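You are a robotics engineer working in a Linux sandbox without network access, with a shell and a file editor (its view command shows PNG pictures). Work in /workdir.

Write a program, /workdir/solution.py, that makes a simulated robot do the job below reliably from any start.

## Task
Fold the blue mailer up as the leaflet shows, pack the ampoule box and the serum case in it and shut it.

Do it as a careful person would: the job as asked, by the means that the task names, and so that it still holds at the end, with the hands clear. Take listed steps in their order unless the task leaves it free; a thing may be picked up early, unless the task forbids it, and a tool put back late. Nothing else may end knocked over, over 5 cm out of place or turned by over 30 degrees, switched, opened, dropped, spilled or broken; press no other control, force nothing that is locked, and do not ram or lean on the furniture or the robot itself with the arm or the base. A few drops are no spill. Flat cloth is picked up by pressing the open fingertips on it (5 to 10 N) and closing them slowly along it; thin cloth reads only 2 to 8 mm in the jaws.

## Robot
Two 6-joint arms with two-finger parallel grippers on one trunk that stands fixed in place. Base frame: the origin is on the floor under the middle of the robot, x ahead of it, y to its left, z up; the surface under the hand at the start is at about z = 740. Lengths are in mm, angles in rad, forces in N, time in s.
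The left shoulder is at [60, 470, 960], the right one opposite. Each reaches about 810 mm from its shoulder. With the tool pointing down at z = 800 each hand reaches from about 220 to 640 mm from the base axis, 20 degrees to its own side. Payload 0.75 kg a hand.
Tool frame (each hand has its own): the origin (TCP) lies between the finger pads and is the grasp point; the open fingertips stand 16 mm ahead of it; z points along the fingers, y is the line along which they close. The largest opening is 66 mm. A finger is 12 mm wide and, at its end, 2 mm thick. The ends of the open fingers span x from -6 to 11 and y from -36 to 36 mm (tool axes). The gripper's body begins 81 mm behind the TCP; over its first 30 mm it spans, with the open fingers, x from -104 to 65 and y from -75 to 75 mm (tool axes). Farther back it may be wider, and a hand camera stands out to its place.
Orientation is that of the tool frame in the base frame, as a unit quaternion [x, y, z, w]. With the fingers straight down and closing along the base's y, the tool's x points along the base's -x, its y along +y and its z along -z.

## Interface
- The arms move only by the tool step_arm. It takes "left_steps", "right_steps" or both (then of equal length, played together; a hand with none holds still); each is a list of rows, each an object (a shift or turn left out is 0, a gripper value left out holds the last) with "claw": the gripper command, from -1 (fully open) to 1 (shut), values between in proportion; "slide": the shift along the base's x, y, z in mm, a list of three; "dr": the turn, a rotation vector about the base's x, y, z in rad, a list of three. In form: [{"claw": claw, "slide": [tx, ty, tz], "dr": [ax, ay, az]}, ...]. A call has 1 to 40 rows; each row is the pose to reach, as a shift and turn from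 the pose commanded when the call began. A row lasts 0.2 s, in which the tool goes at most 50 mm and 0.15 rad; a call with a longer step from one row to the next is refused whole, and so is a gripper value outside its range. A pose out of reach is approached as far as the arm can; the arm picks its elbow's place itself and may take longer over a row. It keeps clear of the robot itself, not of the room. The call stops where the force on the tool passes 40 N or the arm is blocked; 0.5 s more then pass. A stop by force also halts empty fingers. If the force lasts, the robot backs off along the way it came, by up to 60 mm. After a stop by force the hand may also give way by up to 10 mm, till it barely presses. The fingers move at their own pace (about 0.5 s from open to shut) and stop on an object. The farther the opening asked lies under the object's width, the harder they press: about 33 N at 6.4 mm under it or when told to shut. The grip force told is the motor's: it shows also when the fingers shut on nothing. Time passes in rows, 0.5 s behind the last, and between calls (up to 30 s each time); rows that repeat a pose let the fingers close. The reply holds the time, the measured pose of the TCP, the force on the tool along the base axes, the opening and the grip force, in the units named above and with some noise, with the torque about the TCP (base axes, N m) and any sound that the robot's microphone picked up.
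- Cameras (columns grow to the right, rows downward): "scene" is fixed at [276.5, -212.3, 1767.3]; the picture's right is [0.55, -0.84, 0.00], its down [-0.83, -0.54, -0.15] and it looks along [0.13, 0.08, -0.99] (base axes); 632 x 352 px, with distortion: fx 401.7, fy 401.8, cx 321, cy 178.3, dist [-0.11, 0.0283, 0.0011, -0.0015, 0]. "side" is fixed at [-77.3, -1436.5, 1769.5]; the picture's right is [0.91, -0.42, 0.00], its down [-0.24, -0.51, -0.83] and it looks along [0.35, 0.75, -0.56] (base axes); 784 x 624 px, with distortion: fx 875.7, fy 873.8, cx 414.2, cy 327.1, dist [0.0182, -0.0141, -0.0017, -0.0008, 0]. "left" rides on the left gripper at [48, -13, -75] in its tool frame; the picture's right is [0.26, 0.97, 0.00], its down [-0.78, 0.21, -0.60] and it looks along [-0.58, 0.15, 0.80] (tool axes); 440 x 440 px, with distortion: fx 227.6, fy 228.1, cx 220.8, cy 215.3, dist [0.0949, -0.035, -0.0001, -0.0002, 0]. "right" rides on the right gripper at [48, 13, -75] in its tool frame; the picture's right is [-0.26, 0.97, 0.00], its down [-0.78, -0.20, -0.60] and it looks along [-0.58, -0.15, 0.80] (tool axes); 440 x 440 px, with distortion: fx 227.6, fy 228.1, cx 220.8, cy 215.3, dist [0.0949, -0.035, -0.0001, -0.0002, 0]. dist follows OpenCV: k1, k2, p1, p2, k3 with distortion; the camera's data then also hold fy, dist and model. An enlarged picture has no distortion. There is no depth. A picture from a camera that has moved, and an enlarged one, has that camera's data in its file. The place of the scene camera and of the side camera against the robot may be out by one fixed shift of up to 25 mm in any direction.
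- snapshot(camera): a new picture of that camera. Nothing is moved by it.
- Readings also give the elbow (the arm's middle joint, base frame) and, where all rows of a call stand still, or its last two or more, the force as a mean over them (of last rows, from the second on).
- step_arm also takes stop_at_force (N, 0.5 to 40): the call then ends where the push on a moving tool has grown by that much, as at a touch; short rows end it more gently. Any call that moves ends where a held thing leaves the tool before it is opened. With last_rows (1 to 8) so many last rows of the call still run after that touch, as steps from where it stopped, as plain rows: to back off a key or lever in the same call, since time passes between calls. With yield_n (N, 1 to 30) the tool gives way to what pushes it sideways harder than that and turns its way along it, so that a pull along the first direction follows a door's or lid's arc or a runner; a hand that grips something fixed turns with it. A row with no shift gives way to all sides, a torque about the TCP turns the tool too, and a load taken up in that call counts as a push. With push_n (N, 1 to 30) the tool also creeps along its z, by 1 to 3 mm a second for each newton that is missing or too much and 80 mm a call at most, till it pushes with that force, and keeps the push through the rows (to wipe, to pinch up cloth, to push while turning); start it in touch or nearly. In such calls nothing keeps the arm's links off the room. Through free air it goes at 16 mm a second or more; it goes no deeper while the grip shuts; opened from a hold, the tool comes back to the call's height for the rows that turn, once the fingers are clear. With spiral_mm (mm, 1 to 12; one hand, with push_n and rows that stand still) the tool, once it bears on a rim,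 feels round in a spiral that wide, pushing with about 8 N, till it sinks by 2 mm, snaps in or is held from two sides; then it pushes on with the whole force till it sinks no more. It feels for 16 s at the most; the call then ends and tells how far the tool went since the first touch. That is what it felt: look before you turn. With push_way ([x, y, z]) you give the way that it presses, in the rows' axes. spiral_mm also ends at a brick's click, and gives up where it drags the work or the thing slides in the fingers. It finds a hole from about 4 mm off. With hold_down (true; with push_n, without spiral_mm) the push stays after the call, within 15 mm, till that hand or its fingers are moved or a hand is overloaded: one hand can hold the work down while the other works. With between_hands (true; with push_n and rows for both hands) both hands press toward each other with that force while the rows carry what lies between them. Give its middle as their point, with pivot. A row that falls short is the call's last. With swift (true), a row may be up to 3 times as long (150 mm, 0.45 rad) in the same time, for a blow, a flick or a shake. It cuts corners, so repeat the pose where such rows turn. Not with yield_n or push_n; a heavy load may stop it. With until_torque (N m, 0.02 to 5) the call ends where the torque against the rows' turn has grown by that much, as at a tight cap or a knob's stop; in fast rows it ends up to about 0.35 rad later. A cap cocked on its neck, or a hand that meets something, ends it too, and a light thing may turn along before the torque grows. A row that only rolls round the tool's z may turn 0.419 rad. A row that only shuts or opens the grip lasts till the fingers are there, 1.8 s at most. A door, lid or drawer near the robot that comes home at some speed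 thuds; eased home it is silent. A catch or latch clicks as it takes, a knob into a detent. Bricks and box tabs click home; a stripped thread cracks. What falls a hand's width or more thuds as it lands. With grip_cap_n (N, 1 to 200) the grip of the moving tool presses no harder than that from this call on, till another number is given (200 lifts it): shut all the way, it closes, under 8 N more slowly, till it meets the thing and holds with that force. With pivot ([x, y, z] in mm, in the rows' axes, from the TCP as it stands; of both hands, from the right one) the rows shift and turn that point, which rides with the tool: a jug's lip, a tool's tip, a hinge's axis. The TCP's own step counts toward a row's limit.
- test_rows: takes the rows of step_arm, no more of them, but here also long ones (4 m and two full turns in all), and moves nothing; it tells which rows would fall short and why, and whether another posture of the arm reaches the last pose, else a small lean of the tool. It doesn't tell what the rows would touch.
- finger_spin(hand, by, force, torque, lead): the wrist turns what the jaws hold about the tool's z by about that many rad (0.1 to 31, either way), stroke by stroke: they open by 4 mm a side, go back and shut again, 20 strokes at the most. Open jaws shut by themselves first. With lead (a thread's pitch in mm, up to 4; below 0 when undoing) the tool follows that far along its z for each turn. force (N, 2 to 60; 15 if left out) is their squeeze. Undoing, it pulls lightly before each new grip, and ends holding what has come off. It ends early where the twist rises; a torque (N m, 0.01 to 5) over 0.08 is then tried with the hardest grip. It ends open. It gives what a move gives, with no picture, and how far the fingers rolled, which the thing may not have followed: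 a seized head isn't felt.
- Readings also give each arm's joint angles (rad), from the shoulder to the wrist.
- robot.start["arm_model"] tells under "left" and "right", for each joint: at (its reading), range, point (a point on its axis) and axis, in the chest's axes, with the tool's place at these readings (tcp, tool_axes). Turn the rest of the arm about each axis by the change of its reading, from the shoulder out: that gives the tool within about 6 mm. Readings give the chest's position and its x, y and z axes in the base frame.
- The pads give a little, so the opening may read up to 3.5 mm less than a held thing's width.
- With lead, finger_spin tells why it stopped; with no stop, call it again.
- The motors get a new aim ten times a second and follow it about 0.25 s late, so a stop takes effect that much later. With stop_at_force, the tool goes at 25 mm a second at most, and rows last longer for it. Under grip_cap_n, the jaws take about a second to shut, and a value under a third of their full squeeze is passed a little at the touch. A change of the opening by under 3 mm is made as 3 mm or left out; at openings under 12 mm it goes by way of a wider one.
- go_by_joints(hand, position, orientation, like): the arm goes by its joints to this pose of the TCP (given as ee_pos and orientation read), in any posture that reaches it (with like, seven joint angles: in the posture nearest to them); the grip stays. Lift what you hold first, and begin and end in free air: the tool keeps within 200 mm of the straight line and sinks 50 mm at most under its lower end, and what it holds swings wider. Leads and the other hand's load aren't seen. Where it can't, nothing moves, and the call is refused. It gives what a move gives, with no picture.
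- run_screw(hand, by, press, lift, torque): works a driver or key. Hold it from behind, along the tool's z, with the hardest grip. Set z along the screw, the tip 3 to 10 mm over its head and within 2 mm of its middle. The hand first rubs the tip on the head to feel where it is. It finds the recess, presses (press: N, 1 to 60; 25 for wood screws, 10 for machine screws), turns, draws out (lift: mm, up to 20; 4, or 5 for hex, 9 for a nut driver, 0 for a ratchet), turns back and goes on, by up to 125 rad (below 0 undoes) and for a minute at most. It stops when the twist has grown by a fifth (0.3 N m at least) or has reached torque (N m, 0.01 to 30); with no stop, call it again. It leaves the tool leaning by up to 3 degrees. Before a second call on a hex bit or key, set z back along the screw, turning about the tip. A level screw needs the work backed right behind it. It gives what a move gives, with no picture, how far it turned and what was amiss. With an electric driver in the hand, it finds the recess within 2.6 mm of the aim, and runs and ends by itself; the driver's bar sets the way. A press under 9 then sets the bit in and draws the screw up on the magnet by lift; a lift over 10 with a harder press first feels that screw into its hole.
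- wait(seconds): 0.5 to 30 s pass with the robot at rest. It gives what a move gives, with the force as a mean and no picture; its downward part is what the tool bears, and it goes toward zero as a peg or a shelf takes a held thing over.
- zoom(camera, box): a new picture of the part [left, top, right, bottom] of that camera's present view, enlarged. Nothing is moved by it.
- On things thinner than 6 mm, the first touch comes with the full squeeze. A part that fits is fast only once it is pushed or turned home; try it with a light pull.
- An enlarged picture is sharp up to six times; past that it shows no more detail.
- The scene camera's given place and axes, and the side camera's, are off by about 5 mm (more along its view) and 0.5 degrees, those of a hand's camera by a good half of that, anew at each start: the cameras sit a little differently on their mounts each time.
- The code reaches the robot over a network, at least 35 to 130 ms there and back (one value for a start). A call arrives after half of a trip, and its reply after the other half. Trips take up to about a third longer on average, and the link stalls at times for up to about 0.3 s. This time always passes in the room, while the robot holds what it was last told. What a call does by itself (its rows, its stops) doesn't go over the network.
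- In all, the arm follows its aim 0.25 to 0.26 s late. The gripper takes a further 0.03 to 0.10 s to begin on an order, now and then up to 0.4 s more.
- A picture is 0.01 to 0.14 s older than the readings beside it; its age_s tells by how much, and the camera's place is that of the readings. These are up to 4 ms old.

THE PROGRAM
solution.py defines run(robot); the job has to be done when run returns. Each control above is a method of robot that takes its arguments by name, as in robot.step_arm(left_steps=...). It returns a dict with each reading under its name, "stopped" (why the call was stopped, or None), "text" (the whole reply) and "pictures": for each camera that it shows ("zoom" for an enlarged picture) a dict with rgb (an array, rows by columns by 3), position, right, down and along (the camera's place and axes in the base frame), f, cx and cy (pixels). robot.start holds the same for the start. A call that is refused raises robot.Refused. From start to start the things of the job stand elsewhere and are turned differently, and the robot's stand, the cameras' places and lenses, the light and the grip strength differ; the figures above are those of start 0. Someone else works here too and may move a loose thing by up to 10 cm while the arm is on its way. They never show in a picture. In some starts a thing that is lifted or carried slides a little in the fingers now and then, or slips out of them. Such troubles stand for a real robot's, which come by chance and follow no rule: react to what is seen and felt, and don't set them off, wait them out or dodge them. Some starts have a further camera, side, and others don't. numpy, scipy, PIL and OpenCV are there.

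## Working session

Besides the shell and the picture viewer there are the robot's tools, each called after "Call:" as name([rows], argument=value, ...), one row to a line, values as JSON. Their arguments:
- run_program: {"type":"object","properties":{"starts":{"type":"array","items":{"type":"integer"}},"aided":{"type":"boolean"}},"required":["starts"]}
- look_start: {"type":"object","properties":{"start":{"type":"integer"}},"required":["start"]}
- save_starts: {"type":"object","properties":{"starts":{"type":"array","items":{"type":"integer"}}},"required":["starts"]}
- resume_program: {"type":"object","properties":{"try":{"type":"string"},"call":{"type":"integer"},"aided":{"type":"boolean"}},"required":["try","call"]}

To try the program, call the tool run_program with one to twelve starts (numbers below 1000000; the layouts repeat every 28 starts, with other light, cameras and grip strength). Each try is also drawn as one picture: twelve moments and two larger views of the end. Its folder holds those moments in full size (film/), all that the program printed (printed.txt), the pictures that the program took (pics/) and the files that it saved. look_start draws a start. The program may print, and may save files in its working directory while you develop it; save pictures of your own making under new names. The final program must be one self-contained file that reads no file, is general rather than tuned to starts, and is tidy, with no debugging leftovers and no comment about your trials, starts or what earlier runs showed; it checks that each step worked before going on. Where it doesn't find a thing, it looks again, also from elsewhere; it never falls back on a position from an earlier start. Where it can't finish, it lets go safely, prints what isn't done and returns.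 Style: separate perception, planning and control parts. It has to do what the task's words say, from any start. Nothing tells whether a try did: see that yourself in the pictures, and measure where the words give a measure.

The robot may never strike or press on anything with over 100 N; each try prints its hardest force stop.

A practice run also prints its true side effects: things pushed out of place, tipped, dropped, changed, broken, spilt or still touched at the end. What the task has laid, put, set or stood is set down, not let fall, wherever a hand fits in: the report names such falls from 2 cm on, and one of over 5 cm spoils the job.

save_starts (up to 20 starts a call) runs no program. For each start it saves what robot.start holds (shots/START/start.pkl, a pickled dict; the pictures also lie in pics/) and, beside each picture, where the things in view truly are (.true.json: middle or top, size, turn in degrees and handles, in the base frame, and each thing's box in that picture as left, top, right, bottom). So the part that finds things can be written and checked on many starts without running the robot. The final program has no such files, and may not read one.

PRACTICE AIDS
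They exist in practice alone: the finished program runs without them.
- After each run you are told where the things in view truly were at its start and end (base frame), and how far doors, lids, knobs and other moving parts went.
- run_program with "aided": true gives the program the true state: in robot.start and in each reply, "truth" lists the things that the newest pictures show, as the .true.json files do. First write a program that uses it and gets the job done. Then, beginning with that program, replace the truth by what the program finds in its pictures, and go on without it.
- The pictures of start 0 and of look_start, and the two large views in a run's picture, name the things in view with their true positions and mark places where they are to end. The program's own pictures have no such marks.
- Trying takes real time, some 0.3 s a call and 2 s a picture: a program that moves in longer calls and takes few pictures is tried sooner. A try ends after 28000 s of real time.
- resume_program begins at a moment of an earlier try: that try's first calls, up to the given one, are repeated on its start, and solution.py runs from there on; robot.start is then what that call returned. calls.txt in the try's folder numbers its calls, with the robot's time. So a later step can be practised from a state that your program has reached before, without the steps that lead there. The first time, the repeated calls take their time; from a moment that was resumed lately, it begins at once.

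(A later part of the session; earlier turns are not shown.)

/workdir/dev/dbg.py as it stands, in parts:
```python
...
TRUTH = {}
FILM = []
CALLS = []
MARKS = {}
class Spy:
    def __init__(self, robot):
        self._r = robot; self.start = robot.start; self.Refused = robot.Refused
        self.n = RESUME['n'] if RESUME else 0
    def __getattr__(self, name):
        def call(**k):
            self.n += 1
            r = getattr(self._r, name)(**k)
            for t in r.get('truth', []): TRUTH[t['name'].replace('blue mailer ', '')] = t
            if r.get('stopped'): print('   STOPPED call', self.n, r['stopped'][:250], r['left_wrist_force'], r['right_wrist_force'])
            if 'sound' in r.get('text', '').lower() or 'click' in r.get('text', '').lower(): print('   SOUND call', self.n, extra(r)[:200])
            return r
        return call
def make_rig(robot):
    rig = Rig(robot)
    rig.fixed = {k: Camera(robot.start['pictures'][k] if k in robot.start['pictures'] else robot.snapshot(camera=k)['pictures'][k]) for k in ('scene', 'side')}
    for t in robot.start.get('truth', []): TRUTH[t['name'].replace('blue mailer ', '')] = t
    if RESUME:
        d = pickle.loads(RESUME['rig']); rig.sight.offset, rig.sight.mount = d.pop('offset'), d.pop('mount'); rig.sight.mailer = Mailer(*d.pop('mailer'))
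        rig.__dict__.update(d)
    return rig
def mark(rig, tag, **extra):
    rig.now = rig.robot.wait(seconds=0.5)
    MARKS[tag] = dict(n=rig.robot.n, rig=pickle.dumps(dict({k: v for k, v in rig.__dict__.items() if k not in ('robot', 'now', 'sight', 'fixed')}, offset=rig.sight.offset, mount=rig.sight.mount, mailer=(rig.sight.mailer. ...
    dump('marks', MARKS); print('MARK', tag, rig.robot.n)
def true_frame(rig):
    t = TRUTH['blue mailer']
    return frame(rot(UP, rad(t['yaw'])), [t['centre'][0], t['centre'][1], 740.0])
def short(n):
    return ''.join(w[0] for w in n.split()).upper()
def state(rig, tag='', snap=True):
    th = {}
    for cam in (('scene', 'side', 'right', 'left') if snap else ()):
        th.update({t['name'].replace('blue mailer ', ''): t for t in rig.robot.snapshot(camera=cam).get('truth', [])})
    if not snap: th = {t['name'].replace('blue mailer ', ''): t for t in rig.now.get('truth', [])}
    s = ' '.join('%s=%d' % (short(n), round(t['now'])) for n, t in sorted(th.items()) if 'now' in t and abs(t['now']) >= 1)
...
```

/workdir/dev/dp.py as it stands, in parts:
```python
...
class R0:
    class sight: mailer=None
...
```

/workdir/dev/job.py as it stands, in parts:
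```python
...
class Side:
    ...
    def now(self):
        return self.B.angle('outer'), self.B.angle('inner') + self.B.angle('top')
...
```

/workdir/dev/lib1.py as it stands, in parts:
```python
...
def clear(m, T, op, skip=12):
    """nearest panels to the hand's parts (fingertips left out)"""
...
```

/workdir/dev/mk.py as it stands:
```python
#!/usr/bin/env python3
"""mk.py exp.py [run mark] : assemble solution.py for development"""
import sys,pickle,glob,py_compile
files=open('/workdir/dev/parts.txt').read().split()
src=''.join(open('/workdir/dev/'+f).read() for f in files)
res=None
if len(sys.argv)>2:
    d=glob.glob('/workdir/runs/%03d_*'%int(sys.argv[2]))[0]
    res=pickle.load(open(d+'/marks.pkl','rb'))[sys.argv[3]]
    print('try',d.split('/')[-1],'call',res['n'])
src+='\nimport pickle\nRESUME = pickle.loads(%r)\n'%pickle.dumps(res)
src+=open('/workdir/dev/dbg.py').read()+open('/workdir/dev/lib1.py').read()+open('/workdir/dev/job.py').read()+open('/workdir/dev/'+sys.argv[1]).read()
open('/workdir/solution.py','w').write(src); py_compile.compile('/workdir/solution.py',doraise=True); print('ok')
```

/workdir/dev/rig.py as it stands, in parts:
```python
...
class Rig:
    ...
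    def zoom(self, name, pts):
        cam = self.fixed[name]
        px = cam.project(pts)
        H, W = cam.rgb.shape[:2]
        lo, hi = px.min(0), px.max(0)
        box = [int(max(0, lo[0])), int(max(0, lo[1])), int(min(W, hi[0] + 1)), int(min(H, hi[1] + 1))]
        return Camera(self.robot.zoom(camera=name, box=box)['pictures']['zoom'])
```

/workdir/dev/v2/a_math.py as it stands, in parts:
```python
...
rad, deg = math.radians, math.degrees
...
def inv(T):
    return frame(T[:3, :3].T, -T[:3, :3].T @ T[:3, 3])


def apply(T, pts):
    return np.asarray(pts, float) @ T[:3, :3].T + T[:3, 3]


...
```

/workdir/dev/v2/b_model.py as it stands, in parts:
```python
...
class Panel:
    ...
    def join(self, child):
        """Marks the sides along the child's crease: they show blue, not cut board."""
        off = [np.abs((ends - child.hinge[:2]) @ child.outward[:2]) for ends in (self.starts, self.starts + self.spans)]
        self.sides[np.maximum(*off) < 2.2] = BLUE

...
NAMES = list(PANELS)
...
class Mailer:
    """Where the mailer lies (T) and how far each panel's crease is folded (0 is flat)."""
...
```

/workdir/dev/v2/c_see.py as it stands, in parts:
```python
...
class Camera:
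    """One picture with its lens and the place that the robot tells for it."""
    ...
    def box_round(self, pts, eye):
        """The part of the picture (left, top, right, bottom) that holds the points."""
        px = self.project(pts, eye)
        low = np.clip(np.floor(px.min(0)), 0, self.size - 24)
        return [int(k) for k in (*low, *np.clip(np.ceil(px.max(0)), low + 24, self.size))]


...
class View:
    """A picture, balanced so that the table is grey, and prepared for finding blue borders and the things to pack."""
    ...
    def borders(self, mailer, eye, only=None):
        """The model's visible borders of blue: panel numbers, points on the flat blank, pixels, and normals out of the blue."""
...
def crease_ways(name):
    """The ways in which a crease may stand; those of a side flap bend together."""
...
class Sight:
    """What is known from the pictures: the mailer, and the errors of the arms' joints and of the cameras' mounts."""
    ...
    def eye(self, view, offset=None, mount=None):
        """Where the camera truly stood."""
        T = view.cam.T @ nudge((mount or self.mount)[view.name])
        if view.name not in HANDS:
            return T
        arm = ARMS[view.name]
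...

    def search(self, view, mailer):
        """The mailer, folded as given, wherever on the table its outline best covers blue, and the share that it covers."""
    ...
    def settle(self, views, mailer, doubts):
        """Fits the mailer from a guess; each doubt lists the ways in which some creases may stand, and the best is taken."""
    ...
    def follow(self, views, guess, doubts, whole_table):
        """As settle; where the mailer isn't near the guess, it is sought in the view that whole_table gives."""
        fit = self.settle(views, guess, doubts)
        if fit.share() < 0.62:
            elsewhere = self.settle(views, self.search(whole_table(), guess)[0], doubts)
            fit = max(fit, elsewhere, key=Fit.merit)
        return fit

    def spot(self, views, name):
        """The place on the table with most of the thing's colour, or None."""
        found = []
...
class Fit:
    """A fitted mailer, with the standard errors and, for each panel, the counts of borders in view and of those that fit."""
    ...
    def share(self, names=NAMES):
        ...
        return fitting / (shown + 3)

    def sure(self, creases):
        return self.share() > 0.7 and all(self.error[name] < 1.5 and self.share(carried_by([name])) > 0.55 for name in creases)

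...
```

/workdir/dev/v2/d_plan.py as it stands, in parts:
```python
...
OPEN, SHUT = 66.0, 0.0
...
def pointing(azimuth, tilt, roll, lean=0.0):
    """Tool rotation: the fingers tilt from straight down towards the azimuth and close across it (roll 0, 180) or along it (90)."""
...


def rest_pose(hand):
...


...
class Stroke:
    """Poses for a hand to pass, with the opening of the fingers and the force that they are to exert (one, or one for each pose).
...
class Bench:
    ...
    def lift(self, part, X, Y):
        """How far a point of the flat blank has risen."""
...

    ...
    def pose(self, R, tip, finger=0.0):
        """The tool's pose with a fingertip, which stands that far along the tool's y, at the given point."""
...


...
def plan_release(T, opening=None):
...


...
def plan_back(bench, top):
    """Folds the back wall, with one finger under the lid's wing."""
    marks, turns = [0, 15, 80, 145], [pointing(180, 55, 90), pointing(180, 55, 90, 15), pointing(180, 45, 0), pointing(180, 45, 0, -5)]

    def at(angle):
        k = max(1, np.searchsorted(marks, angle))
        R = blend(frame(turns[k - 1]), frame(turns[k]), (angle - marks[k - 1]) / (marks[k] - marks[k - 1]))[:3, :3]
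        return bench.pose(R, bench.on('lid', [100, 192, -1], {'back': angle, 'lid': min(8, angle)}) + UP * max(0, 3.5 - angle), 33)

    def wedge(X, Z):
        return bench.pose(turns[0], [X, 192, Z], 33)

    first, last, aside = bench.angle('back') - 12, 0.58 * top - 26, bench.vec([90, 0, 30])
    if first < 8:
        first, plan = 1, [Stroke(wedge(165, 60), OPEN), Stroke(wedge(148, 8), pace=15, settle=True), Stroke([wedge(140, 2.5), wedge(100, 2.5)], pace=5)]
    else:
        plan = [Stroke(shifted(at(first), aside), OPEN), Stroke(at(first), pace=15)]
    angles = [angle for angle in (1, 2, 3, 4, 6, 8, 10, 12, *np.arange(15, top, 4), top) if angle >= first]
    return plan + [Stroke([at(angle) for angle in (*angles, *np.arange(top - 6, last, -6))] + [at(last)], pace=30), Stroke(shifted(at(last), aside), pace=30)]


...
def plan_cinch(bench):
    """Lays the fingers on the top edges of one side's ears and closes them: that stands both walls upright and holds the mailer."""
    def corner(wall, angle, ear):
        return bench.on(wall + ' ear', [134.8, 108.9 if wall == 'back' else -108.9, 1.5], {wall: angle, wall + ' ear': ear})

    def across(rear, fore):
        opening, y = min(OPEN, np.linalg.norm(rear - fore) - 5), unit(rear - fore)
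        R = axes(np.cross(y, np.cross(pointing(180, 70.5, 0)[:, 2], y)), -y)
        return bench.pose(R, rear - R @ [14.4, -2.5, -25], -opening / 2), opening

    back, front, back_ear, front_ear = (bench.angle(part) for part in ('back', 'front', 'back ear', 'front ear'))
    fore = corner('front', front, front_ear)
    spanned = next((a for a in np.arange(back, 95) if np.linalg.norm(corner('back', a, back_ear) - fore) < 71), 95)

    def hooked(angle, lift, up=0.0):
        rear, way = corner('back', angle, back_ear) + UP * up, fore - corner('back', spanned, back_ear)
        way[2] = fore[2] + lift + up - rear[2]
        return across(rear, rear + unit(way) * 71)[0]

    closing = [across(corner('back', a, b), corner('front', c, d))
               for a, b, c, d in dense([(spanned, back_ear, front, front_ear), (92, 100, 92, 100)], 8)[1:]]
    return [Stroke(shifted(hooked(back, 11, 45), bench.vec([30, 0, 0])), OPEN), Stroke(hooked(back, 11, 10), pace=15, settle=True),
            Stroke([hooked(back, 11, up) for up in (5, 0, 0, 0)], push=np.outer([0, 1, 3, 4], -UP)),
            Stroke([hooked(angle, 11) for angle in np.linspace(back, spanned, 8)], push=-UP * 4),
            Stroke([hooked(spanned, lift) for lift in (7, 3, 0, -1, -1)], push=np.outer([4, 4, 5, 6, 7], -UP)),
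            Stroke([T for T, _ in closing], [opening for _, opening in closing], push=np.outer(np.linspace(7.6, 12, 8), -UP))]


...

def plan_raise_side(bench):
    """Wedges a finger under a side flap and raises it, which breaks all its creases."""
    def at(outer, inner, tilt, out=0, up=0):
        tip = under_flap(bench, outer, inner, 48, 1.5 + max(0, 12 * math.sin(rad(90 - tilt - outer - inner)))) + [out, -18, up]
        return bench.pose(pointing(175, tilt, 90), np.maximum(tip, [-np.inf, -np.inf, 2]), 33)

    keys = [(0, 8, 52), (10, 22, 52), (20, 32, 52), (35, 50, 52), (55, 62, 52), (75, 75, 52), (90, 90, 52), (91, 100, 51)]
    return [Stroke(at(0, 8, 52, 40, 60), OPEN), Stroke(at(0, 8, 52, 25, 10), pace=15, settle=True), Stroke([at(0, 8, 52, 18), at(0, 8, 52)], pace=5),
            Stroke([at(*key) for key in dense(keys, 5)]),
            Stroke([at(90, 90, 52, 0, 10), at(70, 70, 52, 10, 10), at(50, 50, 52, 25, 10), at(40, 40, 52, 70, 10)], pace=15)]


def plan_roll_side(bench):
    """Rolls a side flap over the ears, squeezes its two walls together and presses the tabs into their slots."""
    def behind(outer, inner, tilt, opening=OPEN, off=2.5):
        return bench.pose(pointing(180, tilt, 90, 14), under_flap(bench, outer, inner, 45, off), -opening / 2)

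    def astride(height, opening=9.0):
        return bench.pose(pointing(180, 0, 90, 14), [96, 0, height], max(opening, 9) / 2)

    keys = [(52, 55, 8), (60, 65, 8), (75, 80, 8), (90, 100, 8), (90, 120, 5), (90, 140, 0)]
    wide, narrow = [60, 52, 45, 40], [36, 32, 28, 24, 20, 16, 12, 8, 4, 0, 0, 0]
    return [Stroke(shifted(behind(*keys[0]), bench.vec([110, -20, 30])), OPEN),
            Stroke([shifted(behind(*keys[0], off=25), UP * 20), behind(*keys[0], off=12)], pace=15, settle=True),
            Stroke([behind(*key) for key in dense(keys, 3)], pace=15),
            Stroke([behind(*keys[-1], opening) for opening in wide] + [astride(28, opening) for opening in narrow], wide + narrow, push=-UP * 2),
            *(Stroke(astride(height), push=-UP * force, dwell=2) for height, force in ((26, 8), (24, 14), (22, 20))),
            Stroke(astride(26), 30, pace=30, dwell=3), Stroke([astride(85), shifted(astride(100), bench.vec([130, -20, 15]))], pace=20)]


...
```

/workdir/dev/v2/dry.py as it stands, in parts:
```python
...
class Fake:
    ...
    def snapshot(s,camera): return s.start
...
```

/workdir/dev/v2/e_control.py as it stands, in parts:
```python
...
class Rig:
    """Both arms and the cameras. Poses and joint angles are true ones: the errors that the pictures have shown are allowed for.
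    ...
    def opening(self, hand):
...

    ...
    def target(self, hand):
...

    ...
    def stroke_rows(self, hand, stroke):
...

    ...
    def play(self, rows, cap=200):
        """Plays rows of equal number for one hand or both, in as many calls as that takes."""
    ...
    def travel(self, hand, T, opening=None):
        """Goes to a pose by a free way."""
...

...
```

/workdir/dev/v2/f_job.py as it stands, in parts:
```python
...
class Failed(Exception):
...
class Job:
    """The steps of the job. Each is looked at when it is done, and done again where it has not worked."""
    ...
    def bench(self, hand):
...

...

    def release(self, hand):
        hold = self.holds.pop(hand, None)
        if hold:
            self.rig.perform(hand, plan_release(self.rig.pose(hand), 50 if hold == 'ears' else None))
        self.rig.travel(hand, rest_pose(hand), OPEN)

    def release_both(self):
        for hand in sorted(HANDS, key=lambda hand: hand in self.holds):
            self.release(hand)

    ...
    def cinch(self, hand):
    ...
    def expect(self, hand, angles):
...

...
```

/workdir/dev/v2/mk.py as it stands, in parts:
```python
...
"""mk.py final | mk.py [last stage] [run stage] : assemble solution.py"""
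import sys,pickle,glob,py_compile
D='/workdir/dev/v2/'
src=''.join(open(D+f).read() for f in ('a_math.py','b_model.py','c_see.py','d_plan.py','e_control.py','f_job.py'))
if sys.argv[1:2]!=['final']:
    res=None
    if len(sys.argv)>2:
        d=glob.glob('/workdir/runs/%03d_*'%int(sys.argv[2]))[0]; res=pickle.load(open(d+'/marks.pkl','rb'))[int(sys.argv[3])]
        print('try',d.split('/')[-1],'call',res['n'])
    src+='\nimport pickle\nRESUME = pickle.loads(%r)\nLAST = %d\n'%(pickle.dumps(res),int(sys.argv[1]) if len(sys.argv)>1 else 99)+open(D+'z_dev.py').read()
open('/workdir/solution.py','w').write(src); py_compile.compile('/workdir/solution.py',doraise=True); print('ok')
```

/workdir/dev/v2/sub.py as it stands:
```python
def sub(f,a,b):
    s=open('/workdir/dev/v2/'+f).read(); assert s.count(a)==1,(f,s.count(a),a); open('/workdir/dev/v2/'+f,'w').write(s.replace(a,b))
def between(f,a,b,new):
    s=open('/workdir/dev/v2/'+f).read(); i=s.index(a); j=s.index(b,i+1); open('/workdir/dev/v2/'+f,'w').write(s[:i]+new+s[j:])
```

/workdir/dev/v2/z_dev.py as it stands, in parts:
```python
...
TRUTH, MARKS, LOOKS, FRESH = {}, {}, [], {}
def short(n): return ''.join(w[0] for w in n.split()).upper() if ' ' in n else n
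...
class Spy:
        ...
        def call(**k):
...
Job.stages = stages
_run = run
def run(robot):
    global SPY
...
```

```bash
cd /workdir; cat > dev/v2/show.py <<'E'
"""show.py run call [call..] : the logged views of the looks nearest to those calls, with the fitted model's borders"""
import pickle,glob,sys
exec(''.join(open('/workdir/dev/v2/'+f).read() for f in ('a_math.py','b_model.py','c_see.py')))
def load(run): return pickle.load(open(glob.glob('/workdir/runs/%03d_*'%int(run))[0]+'/looks.pkl','rb'))
def rebuild(L):
    S=Sight(); S.grey,S.offset,S.mount=L['sight']; S.mailer=Mailer(*L['guess']); V=[]
    for name,png,T,K,dist,j in L['views']:
        c=Camera.__new__(Camera); c.rgb,c.T,c.K,c.dist=cv2.imdecode(png,1),T,K,dist; c.size=np.array(c.rgb.shape[1::-1]); V.append(View(name,c,S.grey[name],j))
    return S,V
if __name__=='__main__':
    LL=load(sys.argv[1]); ims=[]
    for n in map(int,sys.argv[2:]):
        L=min(LL[::-1],key=lambda L:abs(L['n']-n)); S,V=rebuild(L)
        for v in V:
            im=np.ascontiguousarray(v.rgb.clip(0,255).astype(np.uint8)[:,:,::-1]); k=440/im.shape[0]; im=cv2.resize(im,None,fx=k,fy=k,interpolation=cv2.INTER_AREA)
            if 'fit' in L:
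                for p in v.borders(Mailer(*L['fit']),S.eye(v))[2][::2]: cv2.circle(im,tuple(int(x) for x in np.round(p*k)),1,(0,0,255),-1)
            x=max(0,(im.shape[1]-480)//2); im=im[:,x:x+480]; im=np.pad(im,((0,0),(0,480-im.shape[1]),(0,0))); cv2.putText(im,str(L['n']),(5,20),0,.6,(0,255,255),2); ims.append(im)
    W=3 if len(ims)>4 else 2; ims+=[0*ims[0]]*(-len(ims)%W)
    cv2.imwrite('/workdir/tmp/a.png',np.vstack([np.hstack(ims[i:i+W]) for i in range(0,len(ims),W)]))
E
python3 dev/v2/show.py 57 356 366
```

```text
(no output)
```

View /workdir/tmp/a.png

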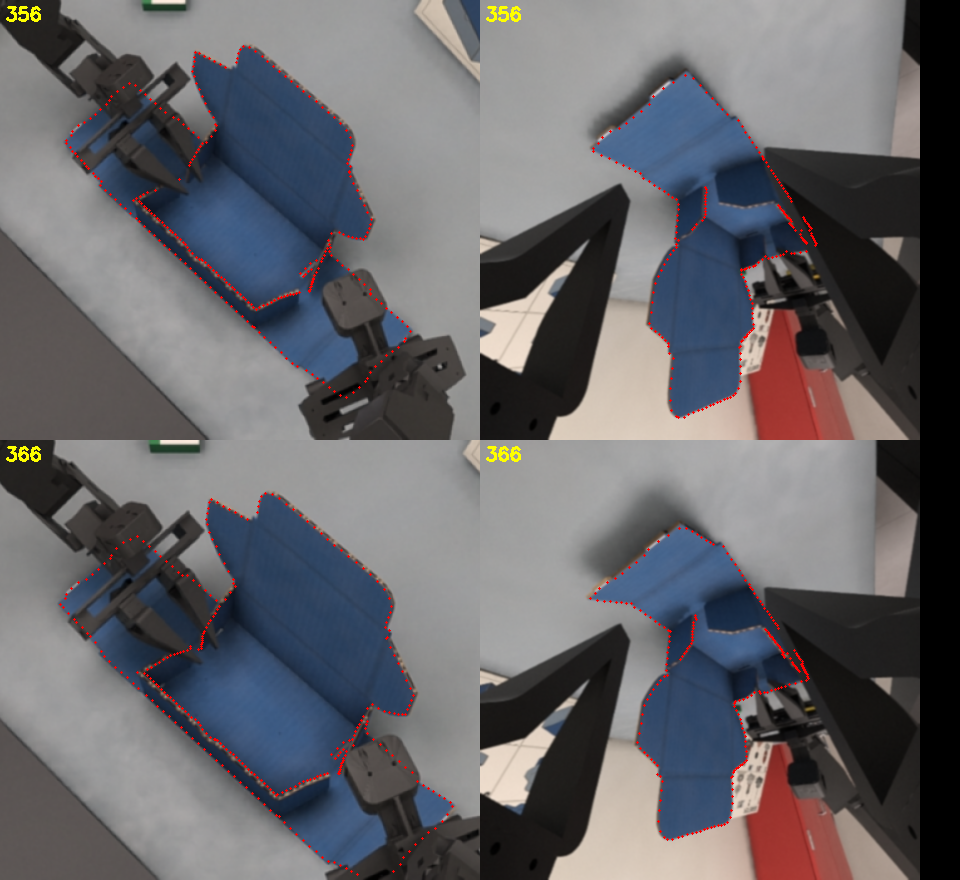

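```bash
cd /workdir/dev/v2; python3 - <<'E'
s=open('z_dev.py').read()
s=s.replace("_run = run\n",'''FILM = []
def film(rgb, tag):
    im = cv2.resize(np.ascontiguousarray(rgb[:, :, ::-1]), (int(300 * rgb.shape[1] / rgb.shape[0]), 300), interpolation=cv2.INTER_AREA)
    x = max(0, (im.shape[1] - 380) // 2); im = np.ascontiguousarray(im[:, x:x + 380]); im = np.pad(im, ((0, 0), (0, 380 - im.shape[1]), (0, 0)))
    cv2.putText(im, tag, (5, 20), 0, 0.6, (0, 255, 255), 2); FILM.append(im); ims = FILM[-16:]; ims = ims + [0 * im] * (-len(ims) % 4)
    cv2.imwrite('sheet.png', np.vstack([np.hstack(ims[i:i + 4]) for i in range(0, len(ims), 4)]))
def peek(rig, hand, tag, cam='side', w=130):
    M = rig.sight.mailer.T; FRESH.clear()
    try: c = rig.snapshot(cam)
    except Exception: cam = 'scene'; c = rig.snapshot(cam)
    p = rig.pose(hand)[:3, 3]; z = rig.robot.zoom(camera=cam, box=c.box_round(np.array([p + c.T[:3, 0] * w * a * 1.25 + c.T[:3, 1] * w * b for a in (-1, 1) for b in (-1, 1)]), c.T))
    film(z['pictures']['zoom']['rgb'], tag); rig.robot.snapshot(camera=hand); rig.robot.snapshot(camera='scene'); t = FRESH.get('blue mailer')
    print('   peek', tag, 'tcp', apply(inv(M), p), 'off', M[:3, :3].T @ (p - rig.target(hand)[:3, 3]), 'F', M[:3, :3].T @ rig.now[hand + '_wrist_force'], 'op', rig.opening(hand), t and (t['centre'], t['yaw'], t['tilt']),
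          ' '.join('%s=%d' % (short(n), t['now']) for n, t in sorted(FRESH.items()) if 'now' in t and any(k in n for k in PEEK['parts'])))
_perform = Rig.perform
def perform(self, hand, strokes):
    for s in strokes:
        if not hasattr(s, 'peek'): _perform(self, hand, [s]); continue
        rows = self.stroke_rows(hand, s)
        for i in range(0, len(rows), PEEK['every']):
            try: self.play({hand: rows[i:i + PEEK['every']]}, s.cap)
            finally: peek(self, hand, '%s %d' % (s.peek, i), PEEK.get('cam', 'side'), PEEK.get('w', 130))
        if s.settle: self.settle(hand, 0.7)
Rig.perform = perform
def peeking(name, which):
    f = globals()[name]
    def g(*a):
        plan = f(*a); flat = plan if isinstance(plan, list) else plan[0] + plan[1]
        for i in which: flat[i].peek = i
        return plan
    g.__name__ = name; globals()[name] = g
for _n, _w in PEEK.get('plans', {}).items(): peeking(_n, _w)
if PEEK.get('once'):
    def _att(self, count):
        self.trouble = 'once'; yield from range(min(count, PEEK['once'])); raise Failed('once')
    Job.attempts = _att
_run = run
''')
open('z_dev.py','w').write(s)
s=open('mk.py').read()
s=s.replace("import sys,","import os,sys,").replace("+open(D+'z_dev.py').read()","+'PEEK = %s\\n'%os.environ.get('PEEK','{}')+open(D+'z_dev.py').read()")
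open('mk.py','w').write(s)
E
cat > last.sh <<'E'
#!/bin/bash
# last.sh [n-th newest] [tail lines]
cd /workdir; d=$(ls -d runs/* | tail -${1:-1} | head -1); echo $d; sed "s/np.float64//g" $d/log.txt | cut -c1-230 | tail -${2:-200}; [ -f $d/sheet.png ] && cp $d/sheet.png tmp/a.png; true
E
chmod +x last.sh; PEEK="dict(plans={'plan_raise_side':[2,3]},every=5,parts=['right outer','right top','right inner'],once=2)" ./mk.py 7 57 7
```

```text
try 057_start1 call 331
ok
```

Call:
resume_program(try="057_start1", call=331, aided=true)

```text
start 1: the program ran to its end; ended at 871 s after 144 calls; force stops 0; side effects: none; picture: runs/058_start1/film.png
truly, at the start (base frame, mm): blue mailer middle [380.0, -159.0, 741.0], turned -94.0 degrees; ampoule box middle [359.0, 198.0, 749.0], turned 43.0 degrees; blue mailer inside top [384.0, -160.0, 743.0], turned -94.0 degrees; serum case middle [412.0, -496.0, 749.0], turned 93.0 degrees; blue mailer left inner wall middle [392.0, 31.0, 741.0], turned to 0.0 degrees (shut 90.0, open 0.0); blue mailer left wall top middle [390.0, -2.0, 741.0], turned to 0.0 degrees (shut 90.0, open 0.0); blue mailer left outer wall middle [388.0, -36.0, 741.0], turned to -0.0 degrees (shut 90.0, open 0.0); blue mailer left front ear middle [299.0, -38.0, 741.0], turned to -0.0 degrees (shut 90.0, open 0.0); blue mailer right inner wall middle [367.0, -350.0, 741.0], turned to 0.0 degrees (shut 90.0, open 0.0); blue mailer right wall top middle [369.0, -317.0, 741.0], turned to 0.0 degrees (shut 90.0, open 0.0); blue mailer left back ear middle [475.0, -49.0, 741.0], turned to 0.0 degrees (shut 90.0, open 0.0); blue mailer right outer wall middle [372.0, -283.0, 741.0], turned to -0.0 degrees (shut 90.0, open 0.0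); blue mailer right back ear middle [460.0, -281.0, 741.0], turned to 0.0 degrees (shut 90.0, open 0.0); blue mailer right front ear middle [284.0, -269.0, 741.0], turned to -0.0 degrees (shut 90.0, open 0.0); blue mailer front wall middle [291.0, -154.0, 741.0], turned to 0.0 degrees (shut 90.0, open 0.0); blue mailer back wall middle [469.0, -165.0, 741.0], turned to -0.0 degrees (shut 90.0, open 0.0)
truly, at the end (base frame, mm): blue mailer middle [369.0, -54.0, 741.0], turned -89.0 degrees; ampoule box middle [549.0, 247.0, 749.0], turned 45.0 degrees; blue mailer inside top [373.0, -54.0, 743.0], turned -89.0 degrees; serum case middle [412.0, -496.0, 749.0], turned 93.0 degrees; scrap tray middle [360.0, 410.0, 755.0], turned -90.0 degrees; element middle [310.0, 555.0, 762.0], turned -90.0 degrees; clogged element middle [460.0, 560.0, 762.0], turned -90.0 degrees; blue mailer right inner wall middle [373.0, -236.0, 770.0], turned to 4.3 degrees (shut 90.0, open 0.0); blue mailer right wall top middle [372.0, -211.0, 749.0], turned to 30.3 degrees (shut 90.0, open 0.0); blue mailer right lid wing middle [482.0, -155.0, 849.0], turned to 16.3 degrees (shut 90.0, open 0.0); blue mailer right front ear middle [325.0, -152.0, 778.0], turned to 74.3 degrees (shut 90.0, open 0.0); blue mailer right outer wall middle [372.0, -178.0, 744.0], turned to 5.1 degrees (shut 90.0, open 0.0); blue mailer right back ear middle [422.0, -150.0, 779.0], turned to 72.5 degrees (shut 90.0, open 0.0); blue mailer left inner wall middle [364.0, 137.0, 748.0], turned to 3.1 degrees (shut 90.0, open 0.0); blue mailer left wall top middle [365.0, 104.0, 743.0], turned to 5.3 degrees (shut 90.0, open 0.0); blue mailer tuck flap middle [525.0, -50.0, 919.0], turned to 0.1 degrees (shut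 90.0, open 0.0)
truly, parts that move: blue mailer left inner wall turns from 90 (shut) to 0 (open) degrees: 0 at the start, 0 to 17.3 on the way, 3.1 at the end; blue mailer left wall top turns from 90 (shut) to 0 (open) degrees: 0 at the start, 0 to 24.3 on the way, 5.3 at the end; blue mailer left outer wall turns from 90 (shut) to 0 (open) degrees: -0 at the start, -1.8 to 11.4 on the way, 0.7 at the end; blue mailer left front ear turns from 90 (shut) to 0 (open) degrees: -0 at the start, -0.8 to 141.1 on the way, 72.3 at the end; blue mailer right inner wall turns from 90 (shut) to 0 (open) degrees: 0 at the start, 0 to 17.4 on the way, 4.3 at the end; blue mailer right wall top turns from 90 (shut) to 0 (open) degrees: 0 at the start, 0 to 56.2 on the way, 30.3 at the end; blue mailer left back ear turns from 90 (shut) to 0 (open) degrees: 0 at the start, -0.5 to 149.5 on the way, 76.7 at the end; blue mailer right outer wall turns from 90 (shut) to 0 (open) degrees: -0 at the start, -0.1 to 22.2 on the way, 5.1 at the end
Stopped while rolling the right wall: once.
Not done: rolling the right wall.
 469 WITHDRAW once
end call 475 t 871 cpu 10
```

```bash
/workdir/dev/v2/last.sh
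```

```text
runs/058_start1
== 7 rolling the right wall (call 332, t 0)
 335 > right holds floor middle
 342 look l v2 sh 0.89 0.92~0.9 0.94~0.4 at 369 -50 -89 err 1.3 3.7 0.4 front=55/54 back=48/46
 342 > left cinch 
 354 look r v2 sh 0.94 0.96~0.7 0.94~0.3 at 372 -52 -89 err 3.9 2.5 0.2 front=88/89 back=83/82
 357 look r v2 sh 0.94 0.84~0.7 at 370 -50 -89 err 2.3 3.7 0.1 RO=-0/? RI=13/13
 357 > right raise_side 
   peek 2 0 tcp [216.9 -14.9  38.1] off [6.1 4.9 0.2] F [ 5.7 -5.3  4.1] op 65.0 ([368.0, -54.0, 741.0], -89.0, 0) RI=4 RO=0 RT=8
   peek 2 5 tcp [208.7 -14.1  37.5] off [ 6.9  5.7 -0.4] F [ 5.4 -2.9  3.8] op 64.8 ([368.0, -54.0, 741.0], -89.0, 0) RI=4 RO=0 RT=8
   peek 3 0 tcp [198.  -19.7  65.1] off [ 1.3  0.1 -1.4] F [-0.3  6.7 -7.3] op 65.8 ([368.0, -54.0, 742.0], -89.0, 0) RI=7 RO=6 RT=13
   peek 3 5 tcp [184.4 -19.3  91.7] off [ 2.   0.5 -2.8] F [ 1.8 -1.8 -8.1] op 66.0 ([369.0, -54.0, 743.0], -89.0, 1) RI=12 RO=13 RT=21
   peek 3 10 tcp [156.8 -18.5 118.8] off [ 4.6  1.4 -3.2] F [ 3.5 -0.9 -5.7] op 66.0 ([369.0, -54.0, 744.0], -89.0, 2) RI=17 RO=22 RT=38
   peek 3 15 tcp [111.1 -19.6 136. ] off [ 1.7  0.3 -1. ] F [ 4.1 -5.2  1.8] op 65.8 ([369.0, -54.0, 741.0], -89.0, 0) RI=3
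   peek 3 20 tcp [ 68.  -19.6 128.7] off [ 2.4  0.2 -2.7] F [ 4.7 -6.1  3.6] op 65.8 ([369.0, -54.0, 741.0], -89.0, 0) 
   peek 3 25 tcp [ 38.4 -19.5 108. ] off [ 1.8  0.3 -2. ] F [ 5.6 -4.9  3.3] op 65.8 ([369.0, -54.0, 741.0], -89.0, 0) 
   peek 3 30 tcp [ 32.2 -18.6  94.8] off [ 1.1  1.2 -2.1] F [ 6.1 -4.9  3.2] op 65.8 ([369.0, -54.0, 741.0], -89.0, 0) RO=4
   peek 3 35 tcp [ 32.1 -18.3  92.1] off [ 1.1  1.5 -2.9] F [ 4.2 -3.3  3.5] op 65.8 ([369.0, -54.0, 741.0], -89.0, 0) RO=4
 415 look r v2 sh 0.91 0.85~0.8 at 371 -50 -89 err 1.8 4.1 0.1 RO=6/? RI=31/34
 415 > right raise_side 
   peek 2 0 tcp [215.4 -15.6  37.9] off [4.6 4.2 0.1] F [16.  -8.2 18.1] op 65.0 ([369.0, -54.0, 741.0], -89.0, 0) RI=3 RO=4 RT=29
   peek 2 5 tcp [207.5 -15.2  37.4] off [ 5.7  4.6 -0.4] F [16.  -8.7 18.1] op 65.0 ([369.0, -54.0, 741.0], -89.0, 0) RI=3 RO=4 RT=29
   peek 3 0 tcp [196.2 -20.6  65.3] off [-0.5 -0.8 -1.2] F [-0.4  6.  -7.4] op 65.8 ([369.0, -54.0, 741.0], -89.0, 0) RI=3 RO=4 RT=29
   peek 3 5 tcp [183.  -18.4  93.7] off [ 0.7  1.4 -0.8] F [ 1.6 -1.6 -6. ] op 65.8 ([369.0, -54.0, 742.0], -89.0, 0) RI=6 RO=12 RT=35
   peek 3 10 tcp [152.4 -18.1 120. ] off [ 0.3  1.7 -2. ] F [ 2.8 -0.9 -6.1] op 65.8 ([369.0, -54.0, 742.0], -89.0, 0) RI=11 RO=19 RT=56
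   peek 3 15 tcp [109.4 -19.7 134.9] off [-0.   0.1 -2. ] F [ 3.6 -6.   3. ] op 65.8 ([369.0, -54.0, 741.0], -89.0, 0) RI=4
   peek 3 20 tcp [ 66.5 -19.  129.2] off [ 0.8  0.8 -2.2] F [ 4.7 -4.   3.4] op 65.8 ([369.0, -54.0, 741.0], -89.0, 0) 
   peek 3 25 tcp [ 37.9 -19.6 106.9] off [ 1.4  0.3 -3.2] F [ 5.8 -4.9  3.7] op 65.8 ([369.0, -54.0, 741.0], -89.0, 0) 
   peek 3 30 tcp [ 31.8 -19.5  94.8] off [ 0.7  0.3 -2.1] F [ 4.9 -4.6  3.6] op 65.8 ([369.0, -54.0, 741.0], -89.0, 0) RO=5
   peek 3 35 tcp [ 30.8 -19.6  92. ] off [-0.2  0.1 -2.9] F [ 4.9 -4.6  2.7] op 65.8 ([369.0, -54.0, 741.0], -89.0, 0) RO=5
Stopped while rolling the right wall: once.
Not done: rolling the right wall.
 469 WITHDRAW once
end call 475 t 871 cpu 10
```

View /workdir/tmp/a.png

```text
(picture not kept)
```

```bash
cd /workdir/dev/v2
python3 - <<'E'
from sub import *
between('d_plan.py','def plan_raise_side','def plan_roll_side','''def plan_raise_side(bench):
    """Wedges a finger deep under a side flap and swings it round the outer wall's crease, which breaks all the flap's creases."""
    def at(X, Z):
        return bench.pose(pointing(175, 52, 90), [X, -18, Z], 33)

    def swung(angle, radius):
        return at(93.2 + radius * math.cos(rad(angle)), 1.5 + radius * math.sin(rad(angle)))

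    low = np.clip(bench.lift('inner', 221.6, 0) / 2, 3.5, 7)
    return [Stroke(at(255, 70), OPEN), Stroke(at(236, low + 8), pace=15, settle=True), Stroke([at(228, low), at(205, low), swung(5, 88)], pace=5),
            Stroke([swung(angle, np.interp(angle, [10, 100, 135], [86, 85, 77])) for angle in np.linspace(8, 135, 34)]),
            Stroke([at(42, 80), at(85, 105), at(150, 115), at(220, 110)], pace=15)]


''')
sub('d_plan.py',"Stroke(wedge(148, 8), pace=15, settle=True), Stroke([wedge(140, 2.5), wedge(100, 2.5)], pace=5)]","Stroke(wedge(148, 11), pace=15, settle=True), Stroke([wedge(140, 4), wedge(100, 4)], pace=5)]")
sub('d_plan.py',"UP * max(0, 3.5 - angle), 33)","UP * max(0, 5 - 2 * angle), 33)")
sub('d_plan.py',"(92, 100, 92, 100)], 8)","(96, 100, 92, 100)], 8)")
sub('c_see.py','''        if fit.share() < 0.62:
            elsewhere = self.settle(views, self.search(whole_table(), guess)[0], doubts)
            fit = max(fit, elsewhere, key=Fit.merit)
        return fit''','''        if fit.share() < 0.62:
            elsewhere = self.settle(views, self.search(whole_table(), guess)[0], doubts)
            fit = max(fit, elsewhere, key=Fit.merit)
        amiss = dict.fromkeys(name.replace('inner', 'outer') for name in self.CREASES if fit.amiss(name))
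        if amiss and fit.share() > 0.4:
            fit = max(fit, self.settle(views, fit.mailer, [crease_ways(name) for name in amiss]), key=Fit.merit)
        return fit''')
sub('c_see.py','''is sought in the view that whole_table gives."""''','''is sought in the view that whole_table gives.

        Creases whose panels are not seen where the guess has them are doubted, too."""''')
sub('c_see.py','''    def sure(self''','''    def amiss(self, name):
        shown, fitting = self.counts[NAMES.index(name)]
        return shown > 12 and fitting < 0.45 * shown

    def sure(self''')
between('f_job.py','    def release(self, hand):','    def release_both','''    def release(self, hand):
        hold = self.holds.pop(hand, None)
        if hold:
            self.rig.perform(hand, plan_release(self.rig.pose(hand), 50 if hold == 'ears' else None))
        if hold == 'ears':
            self.expect(hand, {'back ear': 77, 'front ear': 75})
        self.rig.travel(hand, rest_pose(hand), OPEN)

''')
E
python3 dry.py 1 2>&1 | cut -c1-220 | grep -v "fold_front\|cinch"; ./mk.py 99 57 7
```

```text
start 1
   pack_ampoules/pack/set_down/travel: route left short 9
   pack_ampoules/release/travel: route left short 1
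   pack_serum/pack/set_down/travel: route right short 10
The mailer is folded, packed and shut.
  calls 363 rows 3982 pics 92 cpu 7
try 057_start1 call 331
ok
```

Call:
resume_program(try="057_start1", call=331, aided=true)

```text
start 1: the program ran to its end; ended at 1115 s after 171 calls; force stops 0; side effects: none; picture: runs/059_start1/film.png
truly, at the start (base frame, mm): blue mailer middle [380.0, -159.0, 741.0], turned -94.0 degrees; ampoule box middle [359.0, 198.0, 749.0], turned 43.0 degrees; blue mailer inside top [384.0, -160.0, 743.0], turned -94.0 degrees; serum case middle [412.0, -496.0, 749.0], turned 93.0 degrees; blue mailer left inner wall middle [392.0, 31.0, 741.0], turned to 0.0 degrees (shut 90.0, open 0.0); blue mailer left wall top middle [390.0, -2.0, 741.0], turned to 0.0 degrees (shut 90.0, open 0.0); blue mailer left outer wall middle [388.0, -36.0, 741.0], turned to -0.0 degrees (shut 90.0, open 0.0); blue mailer left front ear middle [299.0, -38.0, 741.0], turned to -0.0 degrees (shut 90.0, open 0.0); blue mailer right inner wall middle [367.0, -350.0, 741.0], turned to 0.0 degrees (shut 90.0, open 0.0); blue mailer right wall top middle [369.0, -317.0, 741.0], turned to 0.0 degrees (shut 90.0, open 0.0); blue mailer left back ear middle [475.0, -49.0, 741.0], turned to 0.0 degrees (shut 90.0, open 0.0); blue mailer right outer wall middle [372.0, -283.0, 741.0], turned to -0.0 degrees (shut 90.0, open 0.0); blue mailer right back ear middle [460.0, -281.0, 741.0], turned to 0.0 degrees (shut 90.0, open 0.0); blue mailer right front ear middle [284.0, -269.0, 741.0], turned to -0.0 degrees (shut 90.0, open 0.0); blue mailer front wall middle [291.0, -154.0, 741.0], turned to 0.0 degrees (shut 90.0, open 0.0);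 blue mailer back wall middle [469.0, -165.0, 741.0], turned to -0.0 degrees (shut 90.0, open 0.0)
truly, at the end (base frame, mm): blue mailer middle [365.0, -25.0, 741.0], turned -92.0 degrees; ampoule box middle [549.0, 247.0, 749.0], turned 45.0 degrees; blue mailer inside top [369.0, -25.0, 743.0], turned -92.0 degrees; serum case middle [412.0, -496.0, 749.0], turned 93.0 degrees; scrap tray middle [360.0, 410.0, 755.0], turned -90.0 degrees; element middle [310.0, 555.0, 762.0], turned -90.0 degrees; clogged element middle [460.0, 560.0, 762.0], turned -90.0 degrees; blue mailer right inner wall middle [358.0, -188.0, 809.0], turned to -0.5 degrees (shut 90.0, open 0.0); blue mailer right wall top middle [359.0, -168.0, 782.0], turned to 16.2 degrees (shut 90.0, open 0.0); blue mailer right lid wing middle [484.0, -134.0, 842.0], turned to 15.0 degrees (shut 90.0, open 0.0); blue mailer left inner wall middle [373.0, 166.0, 747.0], turned to 3.4 degrees (shut 90.0, open 0.0); blue mailer right outer wall middle [360.0, -142.0, 760.0], turned to 38.1 degrees (shut 90.0, open 0.0); blue mailer right front ear middle [310.0, -122.0, 779.0], turned to 69.1 degrees (shut 90.0, open 0.0); blue mailer right back ear middle [416.0, -122.0, 780.0], turned to 79.3 degrees (shut 90.0, open 0.0); blue mailer left wall top middle [372.0, 133.0, 742.0], turned to 5.6 degrees (shut 90.0, open 0.0); blue mailer left front ear middle [319.0, 76.0, 779.0], turned to 71.7 degrees (shut 90.0, open 0.0)
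truly, parts that move: blue mailer left inner wall turns from 90 (shut) to 0 (open) degrees: 0 at the start, 0 to 3.4 on the way, 3.4 at the end; blue mailer left wall top turns from 90 (shut) to 0 (open) degrees: 0 at the start, 0 to 5.6 on the way, 5.6 at the end; blue mailer left outer wall turns from 90 (shut) to 0 (open) degrees: -0 at the start, -0 to 0.5 on the way, 0.3 at the end; blue mailer left front ear turns from 90 (shut) to 0 (open) degrees: -0 at the start, -0 to 124.7 on the way, 71.7 at the end; blue mailer right inner wall turns from 90 (shut) to 0 (open) degrees: 0 at the start, -0.5 to 7 on the way, -0.5 at the end; blue mailer right wall top turns from 90 (shut) to 0 (open) degrees: 0 at the start, 0 to 38.1 on the way, 16.2 at the end; blue mailer left back ear turns from 90 (shut) to 0 (open) degrees: 0 at the start, 0 to 113.5 on the way, 76 at the end; blue mailer right outer wall turns from 90 (shut) to 0 (open) degrees: -0 at the start, -0 to 105.4 on the way, 38.1 at the end
Stopped while rolling the right wall: the mailer is not clearly seen.
Not done: rolling the right wall; rolling the left wall; packing the ampoule box; packing the serum case; folding the lid's flaps; shutting the lid.
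 500 WITHDRAW the mailer is not clearly seen
end call 502 t 1115 cpu 78
```

```bash
/workdir/dev/v2/last.sh
```

```text
runs/059_start1
== 7 rolling the right wall (call 332, t 0)
 335 > right holds floor middle
 342 look l v2 sh 0.89 0.92~0.9 0.94~0.4 at 369 -51 -89 err 1.1 4.3 0.4 front=55/54 back=48/46
 342 > left cinch 
 354 look r v2 sh 0.95 0.97~0.7 0.95~0.3 at 372 -52 -89 err 3.5 2.8 0.2 front=86/87 back=88/88
 357 look r v2 sh 0.93 0.83~0.7 at 370 -50 -89 err 2.0 4.5 0.1 RO=-0/? RI=13/13
 357 > right raise_side 
 374 look r v4 sh 0.14 0.15~3.0 at 370 -50 -89 err -1.0 -36.5 3.1 *front=87/70 *back=87/62 *LFE=101/122 *LW=-1/13 *RFE=72/80 *RBE=71/80 RO=48/51 RI=52/38
 374 WITHDRAW the mailer is not clearly seen
 380 > right holds floor middle
 393 look l v3 sh 0.11 0.09~2.2 0.03~1.0 at 370 -50 -89 err 2.0 -33.5 5.1 front=87/62 back=87/55 *LFE=101/72 *LBE=103/76 *RBE=71/80 *RI=52/16
 393 WITHDRAW the mailer is not clearly seen
 400 > right holds floor middle
 413 look l v3 sh 0.14 0.09~1.5 0.18~0.4 at 370 -50 -89 err 3.0 -29.5 4.1 front=87/62 back=87/55 *LFE=101/72 *LBE=103/76 *RBE=71/80 *RO=48/40 *RI=52/16
 413 WITHDRAW the mailer is not clearly seen
 420 > right holds floor middle
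 433 look l v3 sh 0.14 0.09~1.5 0.19~0.4 at 370 -50 -89 err 4.0 -30.5 4.1 front=87/62 back=87/55 *LFE=101/72 *LBE=103/76 *RBE=71/79 *RO=48/38 *RI=52/16
 433 WITHDRAW the mailer is not clearly seen
 440 > right holds floor middle
 453 look l v3 sh 0.11 0.05~2.3 0.04~1.2 at 370 -50 -89 err 4.0 -29.5 4.1 front=87/62 back=87/55 *LFE=101/72 *LBE=103/76 *RBE=71/79 *RO=48/38 *RI=52/16
 453 WITHDRAW the mailer is not clearly seen
 460 > right holds floor middle
 473 look l v3 sh 0.14 0.09~1.4 0.21~0.4 at 370 -50 -89 err 4.0 -28.5 4.1 front=87/62 back=87/55 *LFE=101/72 *LBE=103/76 *RBE=71/79 *RO=48/38 *RI=52/16
 473 WITHDRAW the mailer is not clearly seen
 480 > right holds floor middle
 493 look l v3 sh 0.14 0.09~1.5 0.18~0.5 at 370 -50 -89 err 4.0 -29.5 4.1 front=87/62 back=87/55 *LFE=101/72 *LBE=103/76 *RBE=71/79 *RO=48/38 *RI=52/16
 493 WITHDRAW the mailer is not clearly seen
Stopped while rolling the right wall: the mailer is not clearly seen.
Not done: rolling the right wall; rolling the left wall; packing the ampoule box; packing the serum case; folding the lid's flaps; shutting the lid.
 500 WITHDRAW the mailer is not clearly seen
end call 502 t 1115 cpu 78
```

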